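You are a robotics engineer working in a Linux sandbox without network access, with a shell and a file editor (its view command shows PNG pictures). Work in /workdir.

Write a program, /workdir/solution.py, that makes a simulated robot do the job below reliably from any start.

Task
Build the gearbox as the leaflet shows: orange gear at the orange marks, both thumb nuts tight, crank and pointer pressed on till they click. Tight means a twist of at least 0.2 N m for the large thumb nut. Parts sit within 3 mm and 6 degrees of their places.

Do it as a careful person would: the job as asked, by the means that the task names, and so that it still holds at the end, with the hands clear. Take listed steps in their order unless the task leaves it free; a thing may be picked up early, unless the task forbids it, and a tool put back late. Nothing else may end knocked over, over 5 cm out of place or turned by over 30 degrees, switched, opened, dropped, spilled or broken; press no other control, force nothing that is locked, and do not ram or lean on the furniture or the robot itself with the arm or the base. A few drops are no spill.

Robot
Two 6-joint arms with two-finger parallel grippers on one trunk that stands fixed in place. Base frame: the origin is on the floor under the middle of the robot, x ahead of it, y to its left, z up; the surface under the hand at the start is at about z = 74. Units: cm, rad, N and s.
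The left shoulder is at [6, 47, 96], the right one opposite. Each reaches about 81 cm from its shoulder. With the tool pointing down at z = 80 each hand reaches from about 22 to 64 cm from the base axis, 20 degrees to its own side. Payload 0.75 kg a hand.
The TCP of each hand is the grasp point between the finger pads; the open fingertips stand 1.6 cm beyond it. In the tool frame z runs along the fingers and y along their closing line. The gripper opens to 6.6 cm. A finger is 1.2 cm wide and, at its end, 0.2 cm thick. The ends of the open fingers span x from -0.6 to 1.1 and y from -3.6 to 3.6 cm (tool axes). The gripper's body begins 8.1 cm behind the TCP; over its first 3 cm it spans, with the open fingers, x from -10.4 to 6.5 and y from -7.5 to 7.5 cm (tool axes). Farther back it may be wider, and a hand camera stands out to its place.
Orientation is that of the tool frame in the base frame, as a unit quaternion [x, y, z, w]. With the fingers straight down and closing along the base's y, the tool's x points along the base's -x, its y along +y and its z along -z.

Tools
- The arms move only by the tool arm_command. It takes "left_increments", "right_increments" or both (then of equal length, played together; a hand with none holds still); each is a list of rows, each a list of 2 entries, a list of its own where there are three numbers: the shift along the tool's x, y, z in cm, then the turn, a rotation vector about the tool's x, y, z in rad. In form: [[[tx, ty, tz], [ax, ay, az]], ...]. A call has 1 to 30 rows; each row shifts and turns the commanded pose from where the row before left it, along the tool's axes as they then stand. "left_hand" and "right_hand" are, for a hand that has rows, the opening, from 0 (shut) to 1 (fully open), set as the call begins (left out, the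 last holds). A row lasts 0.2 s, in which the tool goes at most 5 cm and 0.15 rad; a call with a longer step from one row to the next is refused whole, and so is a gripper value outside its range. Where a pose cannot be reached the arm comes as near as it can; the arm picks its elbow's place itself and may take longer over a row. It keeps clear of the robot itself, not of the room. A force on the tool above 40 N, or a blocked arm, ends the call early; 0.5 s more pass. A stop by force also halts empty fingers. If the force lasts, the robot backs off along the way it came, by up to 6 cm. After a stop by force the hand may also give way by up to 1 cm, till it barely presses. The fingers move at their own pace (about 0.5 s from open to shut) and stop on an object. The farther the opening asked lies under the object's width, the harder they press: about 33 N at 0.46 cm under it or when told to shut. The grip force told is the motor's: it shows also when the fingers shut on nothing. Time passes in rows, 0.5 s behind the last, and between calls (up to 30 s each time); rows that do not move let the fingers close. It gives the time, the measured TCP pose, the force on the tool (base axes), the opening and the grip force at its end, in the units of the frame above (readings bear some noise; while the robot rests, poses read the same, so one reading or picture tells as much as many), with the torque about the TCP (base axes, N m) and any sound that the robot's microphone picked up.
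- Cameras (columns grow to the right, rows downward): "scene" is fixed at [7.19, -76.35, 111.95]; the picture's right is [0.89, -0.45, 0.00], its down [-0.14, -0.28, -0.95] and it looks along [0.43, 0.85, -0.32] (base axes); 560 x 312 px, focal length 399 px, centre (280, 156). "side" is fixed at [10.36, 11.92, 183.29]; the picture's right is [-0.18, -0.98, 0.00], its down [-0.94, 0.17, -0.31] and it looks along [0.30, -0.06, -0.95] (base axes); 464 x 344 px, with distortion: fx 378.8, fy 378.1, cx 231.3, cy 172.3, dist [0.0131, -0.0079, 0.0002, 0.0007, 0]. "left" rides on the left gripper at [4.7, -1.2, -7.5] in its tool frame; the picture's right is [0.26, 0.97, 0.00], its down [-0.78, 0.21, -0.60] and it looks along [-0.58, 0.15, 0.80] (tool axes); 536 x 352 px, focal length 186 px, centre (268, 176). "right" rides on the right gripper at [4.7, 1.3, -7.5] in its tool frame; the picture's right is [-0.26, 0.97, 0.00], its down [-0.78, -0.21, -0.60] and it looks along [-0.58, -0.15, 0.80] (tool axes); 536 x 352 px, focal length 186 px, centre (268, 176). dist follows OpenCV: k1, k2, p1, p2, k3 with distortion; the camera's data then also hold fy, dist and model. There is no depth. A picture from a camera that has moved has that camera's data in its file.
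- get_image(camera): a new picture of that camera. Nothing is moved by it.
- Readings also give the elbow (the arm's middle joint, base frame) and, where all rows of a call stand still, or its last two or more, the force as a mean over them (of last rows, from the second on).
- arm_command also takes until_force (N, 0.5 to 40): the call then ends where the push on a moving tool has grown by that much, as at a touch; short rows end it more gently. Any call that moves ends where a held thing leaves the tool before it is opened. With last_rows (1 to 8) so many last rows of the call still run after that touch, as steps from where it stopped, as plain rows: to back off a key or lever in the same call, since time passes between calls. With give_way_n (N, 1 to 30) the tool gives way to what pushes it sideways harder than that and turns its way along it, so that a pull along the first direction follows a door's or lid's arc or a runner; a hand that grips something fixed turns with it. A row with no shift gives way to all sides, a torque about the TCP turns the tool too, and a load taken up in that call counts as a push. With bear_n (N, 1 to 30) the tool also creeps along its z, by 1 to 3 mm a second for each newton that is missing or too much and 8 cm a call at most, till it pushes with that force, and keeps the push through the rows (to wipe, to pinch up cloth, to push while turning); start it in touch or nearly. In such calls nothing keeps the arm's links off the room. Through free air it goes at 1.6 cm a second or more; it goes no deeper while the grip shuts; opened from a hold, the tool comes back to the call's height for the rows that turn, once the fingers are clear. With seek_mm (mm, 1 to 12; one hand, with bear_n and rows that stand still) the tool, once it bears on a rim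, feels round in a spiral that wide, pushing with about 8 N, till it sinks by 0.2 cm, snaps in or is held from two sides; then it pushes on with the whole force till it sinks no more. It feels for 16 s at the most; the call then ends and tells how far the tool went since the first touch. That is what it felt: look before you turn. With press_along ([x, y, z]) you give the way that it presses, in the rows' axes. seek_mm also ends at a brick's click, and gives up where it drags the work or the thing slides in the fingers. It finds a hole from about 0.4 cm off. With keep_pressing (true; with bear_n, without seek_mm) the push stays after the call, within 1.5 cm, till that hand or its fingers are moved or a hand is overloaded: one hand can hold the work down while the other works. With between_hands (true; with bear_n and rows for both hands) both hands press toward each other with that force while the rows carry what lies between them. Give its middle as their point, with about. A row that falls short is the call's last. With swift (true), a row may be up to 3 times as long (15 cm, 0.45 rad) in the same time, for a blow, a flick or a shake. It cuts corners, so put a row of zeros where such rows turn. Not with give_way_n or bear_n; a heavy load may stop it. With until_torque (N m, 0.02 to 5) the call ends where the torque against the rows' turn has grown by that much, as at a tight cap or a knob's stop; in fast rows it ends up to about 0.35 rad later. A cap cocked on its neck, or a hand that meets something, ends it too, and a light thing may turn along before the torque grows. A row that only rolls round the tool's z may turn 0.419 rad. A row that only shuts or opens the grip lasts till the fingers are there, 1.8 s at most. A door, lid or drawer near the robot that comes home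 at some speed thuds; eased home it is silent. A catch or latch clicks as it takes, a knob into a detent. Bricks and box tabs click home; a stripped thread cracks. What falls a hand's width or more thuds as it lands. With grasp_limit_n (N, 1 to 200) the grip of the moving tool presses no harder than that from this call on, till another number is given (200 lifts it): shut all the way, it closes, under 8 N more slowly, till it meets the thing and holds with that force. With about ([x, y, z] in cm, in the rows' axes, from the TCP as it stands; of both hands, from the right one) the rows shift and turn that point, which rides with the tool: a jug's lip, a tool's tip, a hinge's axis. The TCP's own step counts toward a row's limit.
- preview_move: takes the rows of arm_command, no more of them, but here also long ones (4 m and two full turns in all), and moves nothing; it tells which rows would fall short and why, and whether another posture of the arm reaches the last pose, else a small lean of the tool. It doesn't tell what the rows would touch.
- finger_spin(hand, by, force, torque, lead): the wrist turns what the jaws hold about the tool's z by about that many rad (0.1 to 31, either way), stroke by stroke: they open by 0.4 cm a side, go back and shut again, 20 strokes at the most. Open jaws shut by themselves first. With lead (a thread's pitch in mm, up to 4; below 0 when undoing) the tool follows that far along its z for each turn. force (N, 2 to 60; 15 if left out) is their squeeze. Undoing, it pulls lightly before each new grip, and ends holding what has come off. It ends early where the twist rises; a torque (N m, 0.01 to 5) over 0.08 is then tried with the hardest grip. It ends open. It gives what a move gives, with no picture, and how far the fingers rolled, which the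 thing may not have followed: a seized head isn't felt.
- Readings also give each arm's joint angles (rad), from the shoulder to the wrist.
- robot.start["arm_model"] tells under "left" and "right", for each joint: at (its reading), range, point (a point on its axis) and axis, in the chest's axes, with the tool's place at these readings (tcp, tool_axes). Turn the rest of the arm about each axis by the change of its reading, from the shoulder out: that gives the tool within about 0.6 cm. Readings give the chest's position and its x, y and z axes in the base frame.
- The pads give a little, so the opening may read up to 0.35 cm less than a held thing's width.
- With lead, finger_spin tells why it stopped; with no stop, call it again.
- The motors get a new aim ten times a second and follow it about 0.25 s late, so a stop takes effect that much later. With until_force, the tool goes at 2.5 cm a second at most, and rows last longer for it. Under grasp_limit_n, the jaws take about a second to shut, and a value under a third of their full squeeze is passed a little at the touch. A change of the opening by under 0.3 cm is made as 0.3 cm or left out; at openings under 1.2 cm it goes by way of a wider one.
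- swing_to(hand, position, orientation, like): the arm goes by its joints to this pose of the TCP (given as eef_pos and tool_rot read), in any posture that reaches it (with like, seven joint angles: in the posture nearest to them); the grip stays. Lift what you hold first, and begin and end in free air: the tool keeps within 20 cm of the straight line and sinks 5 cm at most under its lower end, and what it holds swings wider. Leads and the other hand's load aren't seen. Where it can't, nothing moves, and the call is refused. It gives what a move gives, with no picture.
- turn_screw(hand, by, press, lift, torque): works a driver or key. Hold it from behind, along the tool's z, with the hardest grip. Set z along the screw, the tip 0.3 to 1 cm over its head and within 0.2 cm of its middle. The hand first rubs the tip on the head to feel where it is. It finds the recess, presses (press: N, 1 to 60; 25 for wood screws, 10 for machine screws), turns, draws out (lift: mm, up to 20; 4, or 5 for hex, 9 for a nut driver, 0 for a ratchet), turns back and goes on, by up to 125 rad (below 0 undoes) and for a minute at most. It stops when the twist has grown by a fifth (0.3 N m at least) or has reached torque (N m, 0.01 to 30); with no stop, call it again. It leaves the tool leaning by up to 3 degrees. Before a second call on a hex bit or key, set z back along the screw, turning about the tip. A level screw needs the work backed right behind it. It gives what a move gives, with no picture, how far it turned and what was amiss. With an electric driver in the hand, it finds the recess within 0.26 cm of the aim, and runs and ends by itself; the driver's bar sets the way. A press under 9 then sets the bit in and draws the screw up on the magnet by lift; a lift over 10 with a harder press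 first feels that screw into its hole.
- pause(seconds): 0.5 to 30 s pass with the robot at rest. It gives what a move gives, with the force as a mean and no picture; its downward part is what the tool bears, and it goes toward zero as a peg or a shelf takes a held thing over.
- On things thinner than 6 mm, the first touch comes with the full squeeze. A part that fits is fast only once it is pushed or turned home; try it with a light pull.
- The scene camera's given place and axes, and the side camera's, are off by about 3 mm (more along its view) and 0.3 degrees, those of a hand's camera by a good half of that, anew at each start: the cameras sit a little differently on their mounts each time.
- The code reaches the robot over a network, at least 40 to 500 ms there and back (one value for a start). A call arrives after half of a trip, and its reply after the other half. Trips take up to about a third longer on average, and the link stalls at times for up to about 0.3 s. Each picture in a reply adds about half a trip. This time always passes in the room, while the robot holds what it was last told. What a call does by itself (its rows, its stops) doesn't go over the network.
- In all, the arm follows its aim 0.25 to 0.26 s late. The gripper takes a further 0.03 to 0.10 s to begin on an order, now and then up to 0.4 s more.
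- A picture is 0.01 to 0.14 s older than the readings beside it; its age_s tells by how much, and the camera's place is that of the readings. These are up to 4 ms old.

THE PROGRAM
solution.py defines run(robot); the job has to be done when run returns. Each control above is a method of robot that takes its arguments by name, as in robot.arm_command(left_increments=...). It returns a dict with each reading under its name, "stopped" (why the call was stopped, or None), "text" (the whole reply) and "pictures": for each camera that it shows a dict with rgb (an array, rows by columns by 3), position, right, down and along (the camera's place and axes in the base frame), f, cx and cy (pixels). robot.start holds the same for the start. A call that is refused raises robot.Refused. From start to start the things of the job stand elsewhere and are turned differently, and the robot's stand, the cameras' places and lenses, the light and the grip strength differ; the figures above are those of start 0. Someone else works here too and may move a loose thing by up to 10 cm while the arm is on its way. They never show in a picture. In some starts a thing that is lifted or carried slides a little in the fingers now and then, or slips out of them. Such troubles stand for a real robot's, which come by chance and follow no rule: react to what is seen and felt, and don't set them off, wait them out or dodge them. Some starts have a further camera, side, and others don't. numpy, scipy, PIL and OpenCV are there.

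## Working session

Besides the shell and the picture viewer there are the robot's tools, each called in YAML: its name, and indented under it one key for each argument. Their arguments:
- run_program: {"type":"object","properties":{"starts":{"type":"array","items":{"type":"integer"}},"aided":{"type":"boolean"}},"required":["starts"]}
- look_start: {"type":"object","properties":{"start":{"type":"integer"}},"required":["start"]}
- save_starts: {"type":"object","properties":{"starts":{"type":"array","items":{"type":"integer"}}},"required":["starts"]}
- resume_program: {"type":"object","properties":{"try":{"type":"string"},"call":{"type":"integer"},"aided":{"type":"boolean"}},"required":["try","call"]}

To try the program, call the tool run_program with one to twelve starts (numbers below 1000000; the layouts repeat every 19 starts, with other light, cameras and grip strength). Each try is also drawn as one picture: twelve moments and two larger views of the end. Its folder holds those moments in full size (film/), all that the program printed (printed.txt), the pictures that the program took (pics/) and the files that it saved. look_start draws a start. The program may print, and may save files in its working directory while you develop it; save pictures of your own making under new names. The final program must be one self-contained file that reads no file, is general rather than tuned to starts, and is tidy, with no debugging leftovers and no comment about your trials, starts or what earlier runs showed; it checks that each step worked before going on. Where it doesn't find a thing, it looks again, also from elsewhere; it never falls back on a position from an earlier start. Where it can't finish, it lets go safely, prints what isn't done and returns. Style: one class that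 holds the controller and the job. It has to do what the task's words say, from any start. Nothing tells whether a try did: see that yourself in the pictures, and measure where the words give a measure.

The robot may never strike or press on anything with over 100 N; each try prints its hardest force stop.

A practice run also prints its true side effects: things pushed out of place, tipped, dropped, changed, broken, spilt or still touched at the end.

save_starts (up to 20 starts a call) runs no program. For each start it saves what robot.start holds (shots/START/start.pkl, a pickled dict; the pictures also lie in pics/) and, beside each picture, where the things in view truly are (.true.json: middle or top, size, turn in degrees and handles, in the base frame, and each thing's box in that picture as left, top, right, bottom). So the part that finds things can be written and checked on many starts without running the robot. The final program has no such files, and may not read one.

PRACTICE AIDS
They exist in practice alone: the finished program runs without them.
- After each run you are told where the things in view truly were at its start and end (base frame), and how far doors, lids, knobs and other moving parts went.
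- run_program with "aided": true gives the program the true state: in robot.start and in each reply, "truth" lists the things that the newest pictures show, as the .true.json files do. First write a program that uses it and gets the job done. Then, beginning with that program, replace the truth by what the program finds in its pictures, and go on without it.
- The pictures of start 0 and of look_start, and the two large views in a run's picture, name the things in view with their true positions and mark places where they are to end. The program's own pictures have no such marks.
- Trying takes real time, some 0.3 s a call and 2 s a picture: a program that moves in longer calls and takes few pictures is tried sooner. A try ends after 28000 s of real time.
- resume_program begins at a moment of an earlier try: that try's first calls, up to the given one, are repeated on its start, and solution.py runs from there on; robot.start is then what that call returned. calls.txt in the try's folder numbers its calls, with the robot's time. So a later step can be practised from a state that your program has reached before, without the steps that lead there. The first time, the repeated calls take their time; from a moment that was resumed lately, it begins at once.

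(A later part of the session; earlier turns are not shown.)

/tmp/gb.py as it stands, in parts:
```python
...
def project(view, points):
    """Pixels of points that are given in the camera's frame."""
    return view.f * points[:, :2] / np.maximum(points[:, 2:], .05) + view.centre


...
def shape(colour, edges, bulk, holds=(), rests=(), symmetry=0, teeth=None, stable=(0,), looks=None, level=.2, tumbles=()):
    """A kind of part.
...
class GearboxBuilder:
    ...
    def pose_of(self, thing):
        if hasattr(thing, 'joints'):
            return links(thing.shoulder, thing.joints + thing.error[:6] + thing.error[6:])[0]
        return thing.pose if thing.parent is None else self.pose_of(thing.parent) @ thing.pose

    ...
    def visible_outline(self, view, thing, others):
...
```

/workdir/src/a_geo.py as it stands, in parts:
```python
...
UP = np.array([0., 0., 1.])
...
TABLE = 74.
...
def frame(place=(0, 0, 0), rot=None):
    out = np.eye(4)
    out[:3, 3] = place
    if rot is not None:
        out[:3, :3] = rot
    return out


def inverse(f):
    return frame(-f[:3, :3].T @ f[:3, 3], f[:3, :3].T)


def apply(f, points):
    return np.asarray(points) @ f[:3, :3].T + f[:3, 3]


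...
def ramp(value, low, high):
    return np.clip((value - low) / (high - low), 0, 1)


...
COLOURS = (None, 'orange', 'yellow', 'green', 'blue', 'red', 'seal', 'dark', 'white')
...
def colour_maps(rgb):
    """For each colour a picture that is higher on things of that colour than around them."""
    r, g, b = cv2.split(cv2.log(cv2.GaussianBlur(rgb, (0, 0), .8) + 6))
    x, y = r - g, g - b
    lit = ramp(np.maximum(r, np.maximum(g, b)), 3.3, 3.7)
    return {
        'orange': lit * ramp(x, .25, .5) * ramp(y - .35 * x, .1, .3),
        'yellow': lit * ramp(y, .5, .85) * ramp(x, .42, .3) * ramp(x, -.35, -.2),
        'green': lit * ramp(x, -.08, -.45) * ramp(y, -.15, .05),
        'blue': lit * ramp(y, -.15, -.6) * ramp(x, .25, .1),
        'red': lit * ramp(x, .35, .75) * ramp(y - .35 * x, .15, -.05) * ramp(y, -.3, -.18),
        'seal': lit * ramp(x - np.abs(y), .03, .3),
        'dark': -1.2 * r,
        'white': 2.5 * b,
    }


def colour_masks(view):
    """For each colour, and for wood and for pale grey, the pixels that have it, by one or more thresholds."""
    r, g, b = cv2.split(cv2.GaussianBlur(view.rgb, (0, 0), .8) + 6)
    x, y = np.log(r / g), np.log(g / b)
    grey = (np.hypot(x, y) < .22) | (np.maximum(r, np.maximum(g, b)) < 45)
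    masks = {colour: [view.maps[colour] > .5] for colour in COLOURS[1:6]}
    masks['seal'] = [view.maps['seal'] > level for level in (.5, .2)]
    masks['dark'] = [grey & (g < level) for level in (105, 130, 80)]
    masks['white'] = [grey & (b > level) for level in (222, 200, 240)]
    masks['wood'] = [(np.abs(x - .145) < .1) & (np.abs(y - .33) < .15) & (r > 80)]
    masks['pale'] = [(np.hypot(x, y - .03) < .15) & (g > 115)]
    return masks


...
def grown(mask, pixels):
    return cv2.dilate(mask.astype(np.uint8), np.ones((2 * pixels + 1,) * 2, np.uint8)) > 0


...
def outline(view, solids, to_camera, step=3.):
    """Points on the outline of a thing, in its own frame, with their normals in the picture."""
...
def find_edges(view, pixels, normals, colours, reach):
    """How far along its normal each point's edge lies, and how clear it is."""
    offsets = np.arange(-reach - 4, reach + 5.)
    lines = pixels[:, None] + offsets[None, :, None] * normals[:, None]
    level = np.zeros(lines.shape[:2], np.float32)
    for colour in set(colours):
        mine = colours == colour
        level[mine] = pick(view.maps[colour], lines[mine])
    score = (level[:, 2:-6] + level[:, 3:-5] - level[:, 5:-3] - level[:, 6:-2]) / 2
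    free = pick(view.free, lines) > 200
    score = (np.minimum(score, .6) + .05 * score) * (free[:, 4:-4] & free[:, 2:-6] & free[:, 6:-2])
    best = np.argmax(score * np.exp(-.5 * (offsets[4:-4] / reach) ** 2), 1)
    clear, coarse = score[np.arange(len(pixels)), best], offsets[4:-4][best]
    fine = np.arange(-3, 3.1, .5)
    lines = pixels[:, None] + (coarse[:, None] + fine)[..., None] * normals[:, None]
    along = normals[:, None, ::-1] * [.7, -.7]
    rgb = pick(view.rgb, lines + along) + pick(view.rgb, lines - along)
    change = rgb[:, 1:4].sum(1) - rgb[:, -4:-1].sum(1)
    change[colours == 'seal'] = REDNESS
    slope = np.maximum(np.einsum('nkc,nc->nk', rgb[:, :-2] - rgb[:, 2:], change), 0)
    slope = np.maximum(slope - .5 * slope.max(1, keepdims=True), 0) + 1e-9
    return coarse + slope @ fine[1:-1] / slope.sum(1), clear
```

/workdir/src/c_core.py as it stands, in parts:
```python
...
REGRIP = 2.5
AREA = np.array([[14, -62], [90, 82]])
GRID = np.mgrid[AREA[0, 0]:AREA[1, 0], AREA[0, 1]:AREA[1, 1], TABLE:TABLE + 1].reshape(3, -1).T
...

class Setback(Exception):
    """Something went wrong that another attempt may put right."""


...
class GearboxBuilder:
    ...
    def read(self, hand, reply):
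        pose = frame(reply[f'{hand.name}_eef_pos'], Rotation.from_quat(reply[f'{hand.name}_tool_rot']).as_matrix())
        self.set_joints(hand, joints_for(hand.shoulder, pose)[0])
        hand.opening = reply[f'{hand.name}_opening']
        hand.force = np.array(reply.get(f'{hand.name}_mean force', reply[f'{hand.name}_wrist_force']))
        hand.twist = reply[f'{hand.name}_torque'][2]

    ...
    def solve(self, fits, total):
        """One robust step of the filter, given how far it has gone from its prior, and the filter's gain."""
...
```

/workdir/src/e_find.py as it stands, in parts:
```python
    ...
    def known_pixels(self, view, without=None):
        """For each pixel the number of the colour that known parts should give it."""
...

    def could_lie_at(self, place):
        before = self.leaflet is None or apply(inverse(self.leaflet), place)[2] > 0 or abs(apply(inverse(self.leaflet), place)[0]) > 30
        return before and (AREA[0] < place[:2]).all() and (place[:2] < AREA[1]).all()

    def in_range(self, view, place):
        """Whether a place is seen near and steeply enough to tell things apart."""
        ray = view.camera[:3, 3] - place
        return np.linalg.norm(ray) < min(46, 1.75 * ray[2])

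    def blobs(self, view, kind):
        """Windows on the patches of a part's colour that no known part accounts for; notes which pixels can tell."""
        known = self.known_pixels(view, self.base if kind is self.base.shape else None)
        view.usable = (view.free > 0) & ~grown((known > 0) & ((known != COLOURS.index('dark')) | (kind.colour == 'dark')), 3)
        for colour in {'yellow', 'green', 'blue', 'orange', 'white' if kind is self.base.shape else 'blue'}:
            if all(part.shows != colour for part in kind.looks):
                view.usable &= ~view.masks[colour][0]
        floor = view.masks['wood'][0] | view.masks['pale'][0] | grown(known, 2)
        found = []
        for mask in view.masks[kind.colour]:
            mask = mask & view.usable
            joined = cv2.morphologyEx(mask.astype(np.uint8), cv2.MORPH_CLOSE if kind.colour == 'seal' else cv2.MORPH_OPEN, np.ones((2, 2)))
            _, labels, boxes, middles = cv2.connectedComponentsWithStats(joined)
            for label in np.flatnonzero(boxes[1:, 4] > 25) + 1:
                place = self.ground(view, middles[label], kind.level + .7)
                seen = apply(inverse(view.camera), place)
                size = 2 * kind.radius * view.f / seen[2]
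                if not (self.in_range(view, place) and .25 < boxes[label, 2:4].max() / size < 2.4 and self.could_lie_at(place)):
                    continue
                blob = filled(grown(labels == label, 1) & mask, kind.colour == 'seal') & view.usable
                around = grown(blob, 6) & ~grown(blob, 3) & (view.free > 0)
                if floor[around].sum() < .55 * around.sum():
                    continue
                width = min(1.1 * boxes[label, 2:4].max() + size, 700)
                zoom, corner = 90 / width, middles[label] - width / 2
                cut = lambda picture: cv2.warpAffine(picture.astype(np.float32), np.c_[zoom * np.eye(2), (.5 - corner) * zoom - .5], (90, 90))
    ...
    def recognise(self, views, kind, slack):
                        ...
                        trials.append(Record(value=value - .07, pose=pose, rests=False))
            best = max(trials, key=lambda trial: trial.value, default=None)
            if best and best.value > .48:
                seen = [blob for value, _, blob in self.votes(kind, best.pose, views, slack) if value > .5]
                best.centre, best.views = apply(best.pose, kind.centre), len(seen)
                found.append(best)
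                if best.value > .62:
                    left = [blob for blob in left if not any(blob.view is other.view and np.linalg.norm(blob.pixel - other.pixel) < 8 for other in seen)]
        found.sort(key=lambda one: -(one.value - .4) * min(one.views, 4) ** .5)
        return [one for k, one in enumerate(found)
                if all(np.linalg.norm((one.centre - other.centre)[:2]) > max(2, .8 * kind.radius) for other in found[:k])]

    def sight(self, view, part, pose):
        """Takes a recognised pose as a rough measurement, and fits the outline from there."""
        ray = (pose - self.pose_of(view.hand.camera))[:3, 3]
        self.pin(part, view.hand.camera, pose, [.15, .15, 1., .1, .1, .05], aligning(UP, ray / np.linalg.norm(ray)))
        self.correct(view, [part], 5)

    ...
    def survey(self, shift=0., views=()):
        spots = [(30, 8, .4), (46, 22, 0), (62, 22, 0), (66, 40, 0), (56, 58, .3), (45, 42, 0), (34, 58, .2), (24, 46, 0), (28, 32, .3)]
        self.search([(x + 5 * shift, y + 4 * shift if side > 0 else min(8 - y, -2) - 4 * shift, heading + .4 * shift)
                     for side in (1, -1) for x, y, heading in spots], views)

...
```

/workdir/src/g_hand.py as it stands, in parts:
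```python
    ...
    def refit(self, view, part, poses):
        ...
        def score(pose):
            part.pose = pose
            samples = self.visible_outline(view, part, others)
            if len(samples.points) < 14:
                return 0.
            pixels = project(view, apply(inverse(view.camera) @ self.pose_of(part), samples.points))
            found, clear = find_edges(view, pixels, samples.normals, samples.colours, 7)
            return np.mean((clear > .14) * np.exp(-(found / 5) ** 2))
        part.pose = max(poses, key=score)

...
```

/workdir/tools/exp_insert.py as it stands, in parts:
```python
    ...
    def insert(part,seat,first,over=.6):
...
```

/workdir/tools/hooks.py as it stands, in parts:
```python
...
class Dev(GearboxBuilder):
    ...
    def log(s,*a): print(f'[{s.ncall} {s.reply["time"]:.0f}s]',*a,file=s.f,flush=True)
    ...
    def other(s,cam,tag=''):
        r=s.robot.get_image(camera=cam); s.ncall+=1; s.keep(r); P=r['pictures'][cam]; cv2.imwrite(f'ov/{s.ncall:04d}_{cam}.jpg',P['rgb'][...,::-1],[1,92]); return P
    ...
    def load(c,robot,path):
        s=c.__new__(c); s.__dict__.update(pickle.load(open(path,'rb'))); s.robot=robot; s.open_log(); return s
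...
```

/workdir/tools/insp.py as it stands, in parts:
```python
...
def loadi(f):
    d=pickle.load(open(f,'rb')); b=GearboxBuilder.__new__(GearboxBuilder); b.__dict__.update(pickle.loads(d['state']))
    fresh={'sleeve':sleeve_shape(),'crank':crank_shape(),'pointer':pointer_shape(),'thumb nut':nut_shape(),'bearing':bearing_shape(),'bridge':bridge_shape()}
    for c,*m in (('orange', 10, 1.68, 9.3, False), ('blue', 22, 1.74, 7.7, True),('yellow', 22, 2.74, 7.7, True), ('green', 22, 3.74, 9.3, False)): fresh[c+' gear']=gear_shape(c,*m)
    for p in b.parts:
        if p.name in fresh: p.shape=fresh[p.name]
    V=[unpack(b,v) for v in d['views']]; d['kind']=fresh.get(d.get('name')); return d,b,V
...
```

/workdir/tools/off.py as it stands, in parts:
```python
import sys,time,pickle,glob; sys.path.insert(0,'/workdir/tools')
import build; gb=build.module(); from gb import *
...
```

View /workdir/view/a.png

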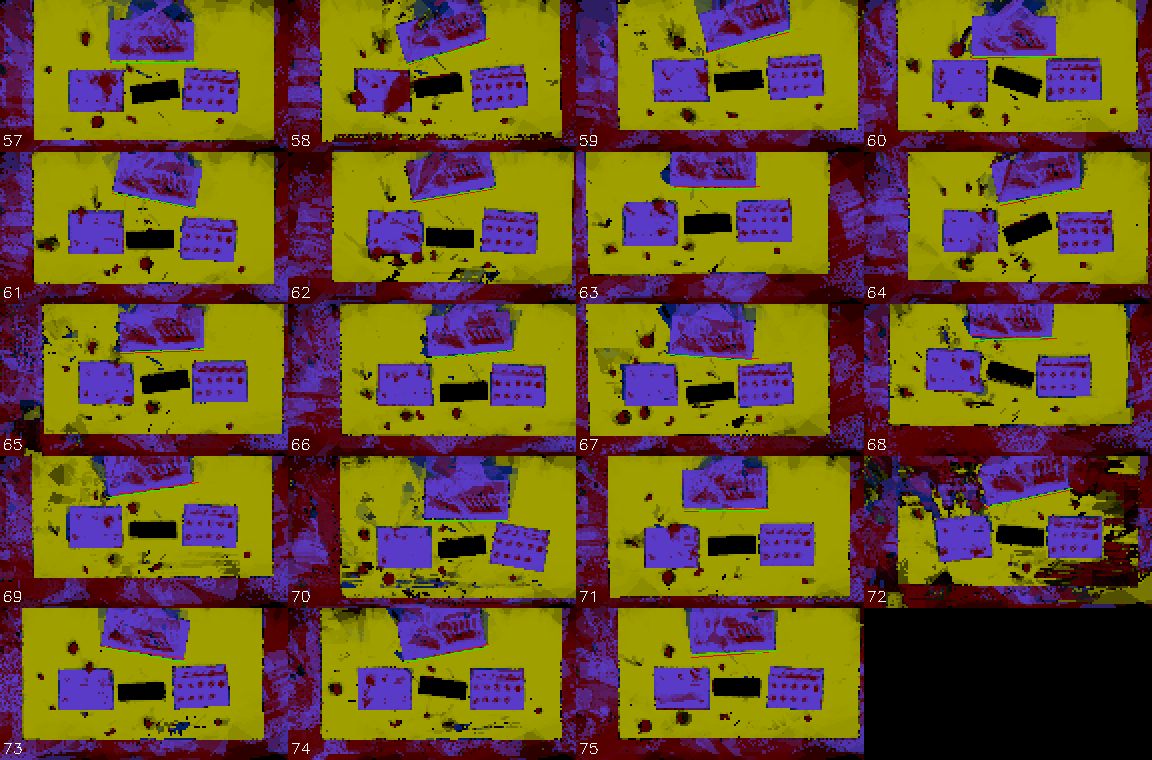

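```bash
cd /workdir; cat > tools/sub.py <<'EOF'
def sub(f,a,b,n=1):
    f='/workdir/src/'+f if '/' not in f else f
    s=open(f).read(); assert s.count(a)>=1,(f,a); assert n==0 or s.count(a)==1,('many',f,a); open(f,'w').write(s.replace(a,b))
EOF
cd tools; python - <<'EOF'
from sub import sub
sub('e_find.py','''    def could_lie_at(self, place):
        before = self.leaflet is None or apply(inverse(self.leaflet), place)[2] > 0 or abs(apply(inverse(self.leaflet), place)[0]) > 30
        return before and (AREA[0] < place[:2]).all() and (place[:2] < AREA[1]).all()

    def in_range(self, view, place):
        """Whether a place is seen near and steeply enough to tell things apart."""
        ray = view.camera[:3, 3] - place
        return np.linalg.norm(ray) < min(46, 1.75 * ray[2])
''','''    def in_range(self, view, place):
        """Whether a place is over the table, not behind the leaflet, and seen near and steeply enough to tell things apart."""
        ray = view.camera[:3, 3] - place
        if self.leaflet is not None:
            eye, point = apply(inverse(self.leaflet), [view.camera[:3, 3], place])
            if point[2] < 0 < eye[2] and abs(eye[0] + (point - eye)[0] * eye[2] / (eye - point)[2]) < LEAFLET[0] / 2 + 2:
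                return False
        return np.linalg.norm(ray) < min(46, 1.75 * ray[2]) and (AREA[0] < place[:2]).all() and (place[:2] < AREA[1]).all()
''')
sub('e_find.py',"/ size < 2.4 and self.could_lie_at(place)):","/ size < 2.4):")
sub('c_core.py',"AREA = np.array([[14, -62], [90, 82]])","AREA = np.array([[17, -62], [90, 82]])")
sub('e_find.py',"""        floor = view.masks['wood'][0] | view.masks['pale'][0] | grown(known, 2)
""","""        floor = view.masks['wood'][0] | view.masks['pale' if kind.colour in ('dark', 'white') else 'grey'][0] | grown(known, 2)
""")
sub('a_geo.py',"""    masks = {colour: [view.maps[colour] > .5] for colour in COLOURS[1:6]}
    masks['seal'] = [view.maps['seal'] > level for level in (.5, .2)]
    masks['dark'] = [grey & (g < level) for level in (105, 130, 80)]
""","""    masks = {colour: [view.maps[colour] > level for level in (.5, .22)] for colour in COLOURS[1:7]}
    masks['grey'] = [grey]
    masks['dark'] = [grey & (g < 105), grey & (g < 130), dull & (g < 80), dull & (g < 110)]
""")
sub('a_geo.py',"""    grey = (np.hypot(x, y) < .22) | (np.maximum(r, np.maximum(g, b)) < 45)
""","""    grey, dull = ((np.hypot(x, y) < most) | (np.maximum(r, np.maximum(g, b)) < 45) for most in (.22, .45))
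""")
sub('a_geo.py',"lit * ramp(x, .25, .5) * ramp(y - .35 * x, .1, .3)","lit * ramp(x, .17, .47) * ramp(y - .35 * x, .08, .25)")
sub('e_find.py','''    def sight(self, view, part, pose):''','''    def bores(self, view):
        """The round dark spots in a picture that no known part accounts for, as places at the level of a sleeve's top."""
        cell, size = .125, 560
        corner = np.r_[view.camera[:2, 3] - cell * size / 2, TABLE + 5.2]
        lens = np.array([[view.f, 0, view.centre[0]], [0, view.f, view.centre[1]], [0, 0, 1]])
        plane = lens @ (inverse(view.camera) @ frame(corner, cell * np.eye(3)))[:3, [0, 1, 3]]
        usable = (view.free > 0) & ~grown(self.known_pixels(view), 2) & view.masks['dull'][0]
        darkness, usable = (cv2.warpPerspective(picture.astype(np.float32), plane, (size, size), flags=cv2.WARP_INVERSE_MAP | cv2.INTER_LINEAR)
                            for picture in (-np.log(view.rgb.mean(2) + 12), usable))
        rim = cv2.circle(np.zeros((11, 11), np.uint8), (5, 5), 5, 1)
        depth = (cv2.blur(darkness, (5, 5)) - cv2.dilate(cv2.GaussianBlur(darkness, (0, 0), .7), rim)) * (cv2.blur(usable, (5, 5)) > .6)
        rows, columns = np.nonzero((depth > .15) & (depth == cv2.dilate(depth, np.ones((9, 9), np.uint8))))
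        return [place for place in corner + cell * np.c_[columns, rows, 0 * rows] if self.in_range(view, place)]

    def standing(self, views, sleeve, slack):
        """The poses in which the pictures agree that the bore of a standing sleeve shows, the likeliest first."""
        spots, found = [(view, np.array(self.bores(view)).reshape(-1, 3)) for view in views], []
        for place in np.vstack([places for _, places in spots]):
            near = [(view, places[np.linalg.norm(places - place, axis=1).argmin()]) for view, places in spots
                    if np.linalg.norm(places - place, axis=1).min(initial=9) < 3 * slack]
            rays = np.array([(spot - view.camera[:3, 3]) / np.linalg.norm(spot - view.camera[:3, 3]) for view, spot in near])
            across = np.eye(3) - rays[:, None] * rays[..., None]
            gaps = np.array([spot - place for _, spot in near])[..., None]
            shift = np.linalg.solve(across.sum(0) + np.diag([0, 0, 2 * slack]), (across @ gaps).sum(0))
            value = np.exp(-.5 * np.square(across @ (gaps - shift) / (.7 * slack)).sum((1, 2))).sum() - shift[2, 0] ** 2
            pose = frame(place + shift[:, 0] - 5 * UP)
            found.append(Record(value=value / 2.5, views=len(near), pose=pose, centre=apply(pose, sleeve.centre), rests=True))
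        return apart(sorted((one for one in found if one.value > .6), key=lambda one: -one.value), 1.5)

    def sight(self, view, part, pose):''')
sub('e_find.py','''        found.sort(key=lambda one: -(one.value - .4) * min(one.views, 4) ** .5)
        return [one for k, one in enumerate(found)
                if all(np.linalg.norm((one.centre - other.centre)[:2]) > max(2, .8 * kind.radius) for other in found[:k])]
''','''        return apart(sorted(found, key=lambda one: -(one.value - .4) * min(one.views, 4) ** .5), max(2, .8 * kind.radius))
''')
sub('c_core.py','''class Setback(Exception):''','''def apart(found, distance):
    """Those of the findings that don't lie near an earlier one."""
    return [one for k, one in enumerate(found) if all(np.linalg.norm((one.centre - other.centre)[:2]) > distance for other in found[:k])]


class Setback(Exception):''')
sub('a_geo.py',"    masks['grey'] = [grey]\n","    masks['grey'], masks['dull'] = [grey], [dull]\n")
EOF
cat > t_bore.py <<'EOF'
from insp import *
for r in sorted(glob.glob('/workdir/runs/02[78]*')):
    d,b,V=loadi(r+'/survey.pkl'); T=np.array([t['centre'] for t in d['truth'] if 'sleeve' in t['name']]); t0=time.time()
    F=b.standing(V,b.sleeves[0].shape,.6)
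    print(r[-2:],f'{time.time()-t0:.1f}s',' '.join(('*' if np.linalg.norm((T-f.centre)[:,:2],axis=1).min()<1.8 else str(f.centre[:2].round().astype(int)))+f'{f.value:.1f}' for f in F[:7]))
EOF
python t_bore.py
```

```text
57 0.3s *2.3 [ 50 -12]1.6 [ 49 -16]1.2 *0.8 [ 48 -19]0.8 [ 39 -14]0.8 [36 33]0.7
58 0.3s *2.6 [61 19]1.5 [61 16]1.1 *1.1 [46 63]1.0 [ 49 -12]1.0 [48 23]0.9
59 0.3s *3.1 *1.7 [48 62]1.1 [ 55 -16]0.9 [68 68]0.8 [20  1]0.8 [ 43 -31]0.8
60 0.3s *1.8 *1.8 [ 55 -12]1.0 [41 19]0.8 [69 69]0.8 [ 47 -31]0.8 [58 72]0.8
61 0.3s *1.2 *1.1 [ 51 -11]1.1 [ 22 -14]1.0 [ 50 -14]0.9 [69 70]0.8 [69 18]0.8
62 0.3s *1.9 *1.2 [52 17]1.1 [69 68]0.8 [ 54 -20]0.8 [48 62]0.8 [ 21 -18]0.7
63 0.3s *1.1 [60 -4]0.8 [ 31 -54]0.8 *0.7 [ 27 -43]0.7 [ 24 -13]0.7 [50 29]0.7
64 0.3s *2.2 *1.2 [41 29]0.7 [20  1]0.7 [ 25 -61]0.6 [ 22 -16]0.6 [42 34]0.6
65 0.3s *1.5 [69 68]0.8 [66 14]0.8 [ 42 -21]0.8 [ 56 -40]0.8 [ 54 -16]0.7 [33 61]0.7
66 0.3s *1.5 *1.1 [51 13]0.7 [ 42 -25]0.7 [ 41 -30]0.7 [ 41 -26]0.7 [ 47 -26]0.7
67 0.3s *1.8 [23  4]0.8 [ 46 -16]0.8 [54 -4]0.7 [ 46 -21]0.7 [ 53 -22]0.7 [ 40 -11]0.7
68 0.3s *1.7 *0.8 [52 -7]0.8 [70 70]0.8 [74 21]0.7 [50 68]0.7 [65 68]0.7
69 0.4s *1.5 [ 60 -14]0.8 [73 20]0.8 [44 34]0.8 [27 56]0.8 [71 22]0.8 [49 63]0.8
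70 0.3s [68 67]0.8 *0.8 *0.7 [47 60]0.7 [28 54]0.7 [ 37 -20]0.7 [50 68]0.7
71 0.3s *1.6 *1.1 [47 63]1.1 [ 50 -12]1.0 [ 49 -19]0.9 [63 64]0.8 [ 38 -27]0.7
72 0.3s *1.6 *1.2 [48 63]1.2 [39 32]0.8 [39 37]0.8 [ 52 -15]0.8 [ 54 -12]0.8
73 0.4s *1.9 [40 38]0.8 *0.8 [55 -7]0.7 [20 38]0.6 [ 21 -14]0.6 [ 55 -10]0.6
74 0.3s *1.5 *1.2 [41 19]0.9 [ 21 -20]0.8 [40 33]0.7 [ 52 -14]0.7 [ 46 -31]0.7
75 0.3s *2.0 *1.1 [23 11]0.7 [20  1]0.7 [ 47 -26]0.7 [ 54 -16]0.6 [42 22]0.6
```

```bash
cd /workdir/tools; cat > /tmp/tb.py <<'EOF'
import sys; sys.path.insert(0,'/workdir/tools')
from insp import *
rows=[]
for s in (65,67,69,70,63,68,73):
    r=glob.glob(f'/workdir/runs/02[78]_start{s}')[0]
    d,b,V=loadi(r+'/survey.pkl'); T=np.array([t['centre'] for t in d['truth'] if 'sleeve' in t['name']])
    F=b.standing(V,b.sleeves[0].shape,.6)
    val=[max([f.value for f in F if np.linalg.norm((t-f.centre)[:2])<1.8],default=0) for t in T]; t=T[np.argmin(val)]; top=t+[0,0,2.5]
    ims=[]
    for v in V:
        c=apply(inverse(v.camera),top); px=project(v,c[None])[0]
        if c[2]>5 and 0<px[0]<536 and 0<px[1]<v.free.shape[0] and np.linalg.norm(c)<46:
            w=8*v.f/c[2]; M=np.c_[np.eye(2)*140/w,70-px*140/w]
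            im=cv2.warpAffine((255*np.clip(v.rgb[...,::-1]/255,0,1)**.8).astype(np.uint8),M,(140,140))
            for p in b.bores(v):
                q=M@np.r_[project(v,apply(inverse(v.camera),p)[None])[0],1]; cv2.circle(im,tuple(q.astype(int)),12,(0,0,255),1)
            cv2.putText(im,f'{s} {np.linalg.norm(c):.0f}',(2,12),0,.45,(255,0,0)); ims.append(im)
    ims=ims[:8]; rows.append(np.hstack(ims+[np.zeros((140,140,3),np.uint8)]*(8-len(ims))))
cv2.imwrite('/workdir/view/a.png',np.vstack(rows))
EOF
python /tmp/tb.py
```

```text
(no output)
```

View /workdir/view/a.png

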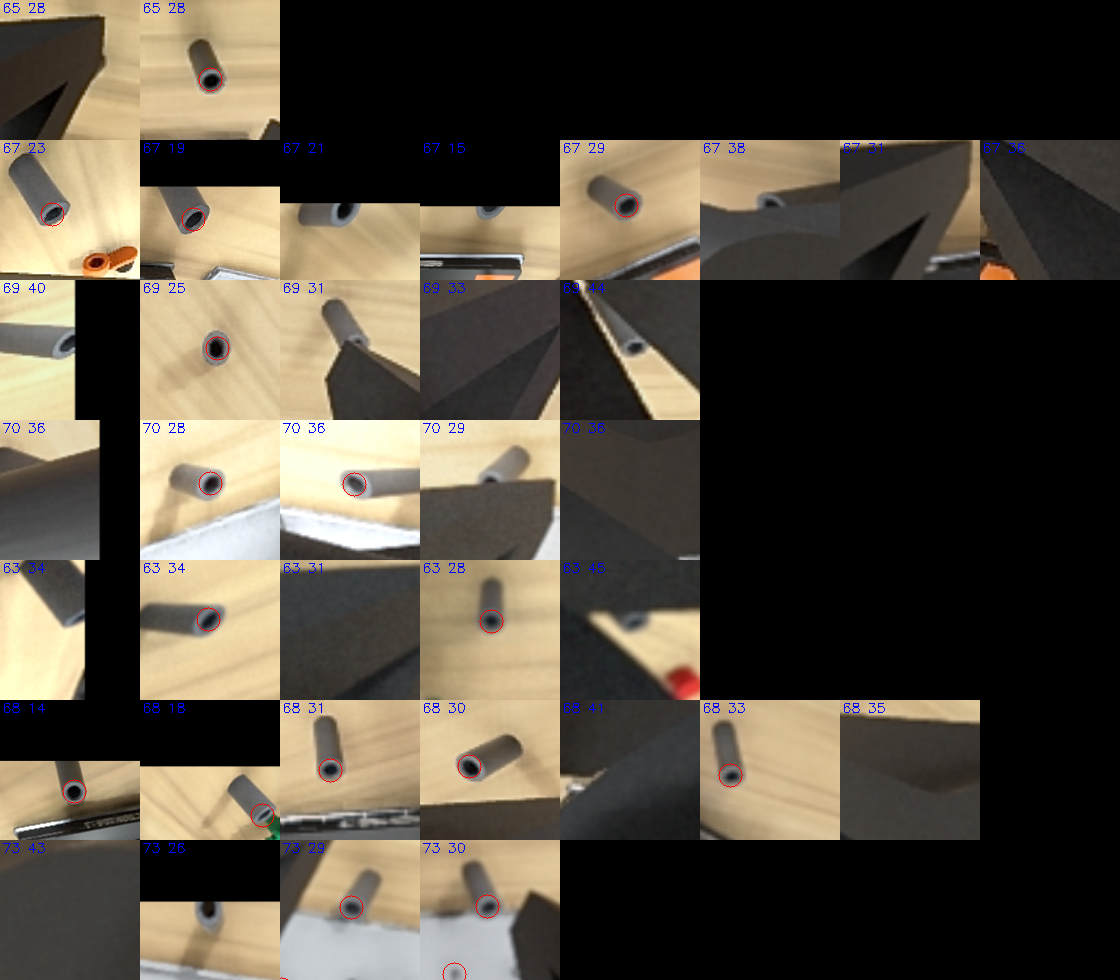

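```bash
cd /workdir/tools; python - <<'EOF'
from sub import sub
s=open('/workdir/src/e_find.py').read()
a=s.index('    def bores(self, view):'); b=s.index('    def sight(self, view, part, pose):')
s=s[:a]+'''    def bores(self, view, sleeve):
        """The round dark spots in a picture that could top a standing sleeve: their places, and how well its outline fits."""
        cell, size = .125, 560
        corner = np.r_[view.camera[:2, 3] - cell * size / 2, TABLE + 5.2]
        lens = np.array([[view.f, 0, view.centre[0]], [0, view.f, view.centre[1]], [0, 0, 1]])
        plane = lens @ (inverse(view.camera) @ frame(corner, cell * np.eye(3)))[:3, [0, 1, 3]]
        usable = (view.free > 0) & ~grown(self.known_pixels(view), 2) & view.masks['dull'][0]
        darkness, usable = (cv2.warpPerspective(picture.astype(np.float32), plane, (size, size), flags=cv2.WARP_INVERSE_MAP | cv2.INTER_LINEAR)
                            for picture in (view.maps['dark'], usable))
        rim = cv2.circle(np.zeros((11, 11), np.uint8), (5, 5), 5, 1)
        depth = (cv2.blur(darkness, (5, 5)) - cv2.dilate(darkness, rim)) * (cv2.blur(usable, (5, 5)) > .6)
        rows, columns = np.nonzero((depth > .12) & (depth == cv2.dilate(depth, np.ones((9, 9), np.uint8))))
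        found = []
        for place in corner + cell * np.c_[columns, rows, 0 * rows]:
            to_camera = inverse(view.camera) @ frame(place - 5 * UP)
            if self.in_range(view, place):
                value = outline_match(view, outline(view, sleeve.edges[:1], to_camera, 1.5), to_camera, 3)
                found += [Record(place=place, value=value, eye=view.camera[:3, 3])] * bool(value > .4)
        return found

    def standing(self, views, sleeve, slack):
        """The poses in which the pictures agree that the bore of a standing sleeve shows, the likeliest first."""
        spots, found = [self.bores(view, sleeve) for view in views], []
        for place in (spot.place for seen in spots for spot in seen):
            away = lambda spot: np.linalg.norm(spot.place - place)
            near = [spot for spot in (min(seen, key=away) for seen in spots if seen) if away(spot) < 3 * slack]
            rays = np.array([(spot.place - spot.eye) / np.linalg.norm(spot.place - spot.eye) for spot in near])
            across = np.eye(3) - rays[:, None] * rays[..., None]
            gaps = np.array([spot.place - place for spot in near])[..., None]
            shift = np.linalg.solve(across.sum(0) + np.diag([0, 0, 2 * slack]), (across @ gaps).sum(0))
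            agree = np.exp(-.5 * np.square(across @ (gaps - shift) / slack).sum((1, 2)))
            pose = frame(place + shift[:, 0] - 5 * UP)
            found.append(Record(value=agree @ [spot.value ** 2 for spot in near] - shift[2, 0] ** 2, views=len(near),
                                pose=pose, centre=apply(pose, sleeve.centre), rests=True))
        return apart(sorted(found, key=lambda one: -one.value), 1.5)

'''+s[b:]
open('/workdir/src/e_find.py','w').write(s)
sub('a_geo.py','''    return coarse + slope @ fine[1:-1] / slope.sum(1), clear
''','''    return coarse + slope @ fine[1:-1] / slope.sum(1), clear


def outline_match(view, samples, to_camera, reach):
    """The share of an outline that has a clear edge near it in the picture."""
    if len(samples.points) < 14:
        return 0.
    found, clear = find_edges(view, project(view, apply(to_camera, samples.points)), samples.normals, samples.colours, reach)
    return np.mean((clear > .14) * np.exp(-(1.4 * found / reach) ** 2))
''')
sub('g_hand.py','''            samples = self.visible_outline(view, part, others)
            if len(samples.points) < 14:
                return 0.
            pixels = project(view, apply(inverse(view.camera) @ self.pose_of(part), samples.points))
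            found, clear = find_edges(view, pixels, samples.normals, samples.colours, 7)
            return np.mean((clear > .14) * np.exp(-(found / 5) ** 2))
''','''            return outline_match(view, self.visible_outline(view, part, others), inverse(view.camera) @ self.pose_of(part), 7)
''')
EOF
cat > t_bore.py <<'EOF'
from insp import *
for r in sorted(glob.glob('/workdir/runs/02[78]*')):
    d,b,V=loadi(r+'/survey.pkl'); T=np.array([t['centre'] for t in d['truth'] if 'sleeve' in t['name']]); t0=time.time()
    e=pickle.load(open(r+'/s0.pkl','rb'))
    for p,q in zip(b.parts,e['parts']):
        if p.name!='sleeve' and p is not b.base: p.pose=q.pose
    F=b.standing(V,b.sleeves[0].shape,.7)
    print(r[-2:],f'{time.time()-t0:.1f}s',' '.join(('*' if np.linalg.norm((T-f.centre)[:,:2],axis=1).min()<1.8 else str(f.centre[:2].round().astype(int)))+f'{f.value:.1f}' for f in F[:6]))
    out=[]
    for f in sorted(glob.glob(r+'/insp/*.pkl')):
        if pickle.load(open(f,'rb'))['name']!='sleeve': continue
        d,b,V=loadi(f)
        for o in b.standing(V[:2],d['kind'],.35)[:3]:
            k=np.linalg.norm((T-o.centre)[:,:2],axis=1).argmin(); good=np.linalg.norm((T[k]-o.centre)[:2])<1.6
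            if o.value>.4: out.append((f'*z{(o.centre-T[k])[2]:+.2f}' if good else str(o.centre.round().astype(int)))+f':{o.value:.1f}/{o.views}')
    print('      ',' '.join(out))
EOF
python t_bore.py
```

```text
57 0.3s *4.1 *1.4 [ 48 -37]0.4 [ 19 -15]0.4 [25 76]0.3 [ 18 -23]0.2
       *z-0.07:1.0/2 *z+0.20:0.7/2
58 0.3s *5.4 *2.3 [45 26]0.3 [ 47 -55]0.3 [19 29]0.2 [58 67]0.2
       *z+0.17:1.4/2 *z+0.18:1.3/2
59 0.4s *6.7 *3.9 [52 28]0.4 [ 22 -38]0.2 [47 64]0.2 [70 61]0.2
       *z-0.16:1.6/2 *z+0.14:1.3/2
60 0.3s *3.4 *3.2 [23 -1]0.3 [ 23 -21]0.3 [ 79 -55]0.2 [ 22 -30]0.2
       *z-0.16:1.3/2 *z-0.27:1.2/2 *z-0.19:1.3/2
61 0.4s *2.8 *2.0 [23 25]0.2 [60 67]0.2 [23  8]0.2 [ 23 -13]0.2
       *z+0.14:1.7/2 *z+0.19:1.4/2
62 0.4s *4.1 *2.3 [52 15]0.3 [50 69]0.3 [57 32]0.2 [34 69]0.2
       *z+0.14:1.7/2 *z+0.09:1.3/2
63 0.3s *2.3 *1.4 [ 43 -46]0.2 [ 60 -46]0.2 [ 31 -54]0.2 [ 36 -60]0.2
       *z+0.19:1.5/2 *z+0.17:1.0/2
64 0.3s *3.8 *2.5 [21 35]0.2
       *z+0.11:1.1/2 *z+0.20:0.8/1
65 0.4s *2.2 *0.8 [53 28]0.4 [68 61]0.2 [51 60]0.2 [53 60]0.2
       *z-0.18:1.5/2 *z+0.20:0.8/1 *z+0.21:0.9/2
66 0.3s *2.3 *1.6 [27 64]0.3 [ 21 -40]0.3 [23 22]0.3 [23 -3]0.2
       *z-0.13:1.4/2 *z+0.17:1.5/2
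67 0.4s *3.8 *1.9 [23  4]0.2 [ 60 -46]0.2 [ 21 -35]0.2 [49 -8]0.2
       *z+0.10:1.3/2 *z+0.16:1.5/2
68 0.4s *3.8 *1.2 [41 17]0.5 [ 27 -44]0.2 [28 54]0.2 [70 72]0.2
       *z+0.10:1.6/2 *z+0.14:1.4/2 *z+0.09:1.4/2 *z+0.20:0.6/1 *z+0.18:1.6/2
69 0.4s *3.1 *0.4 [73 24]0.2 [ 19 -23]0.2 [57 25]0.2 [46 43]0.2
       *z+0.10:1.7/2 *z+0.09:1.4/2
70 0.3s *1.2 *0.6 [ 50 -21]0.2 [32 68]0.2 [35 63]0.2
       *z+0.20:0.6/1 *z+0.20:0.8/1
71 0.3s *3.4 *2.3 [ 19 -23]0.4 [ 19 -15]0.4 [ 77 -55]0.3 [46 42]0.2
       *z+0.12:1.6/2 *z+0.10:1.7/2
72 0.3s *3.6 *1.3 [24 21]0.3 [50 40]0.3 [51 31]0.3 [42 23]0.2
       *z+0.11:1.6/2 *z-0.19:1.3/2
73 0.3s *3.0 *1.2 [ 50 -51]0.3 [ 31 -54]0.3 [53 -2]0.3 [23 26]0.2
       *z+0.17:0.8/2 *z-0.20:0.7/1 *z-0.16:1.1/2 *z-0.20:0.7/1
74 0.3s *2.0 *1.1 [ 21 -37]0.2 [23 -1]0.2 [27 66]0.2
       *z-0.17:1.0/2 *z-0.21:0.9/2 *z-0.18:1.0/2 *z-0.18:0.9/2
75 0.3s *4.1 *1.0 [ 21 -39]0.3 [27 65]0.2
       *z+0.23:1.6/2 *z-0.14:0.8/2 *z-0.11:0.8/2
```

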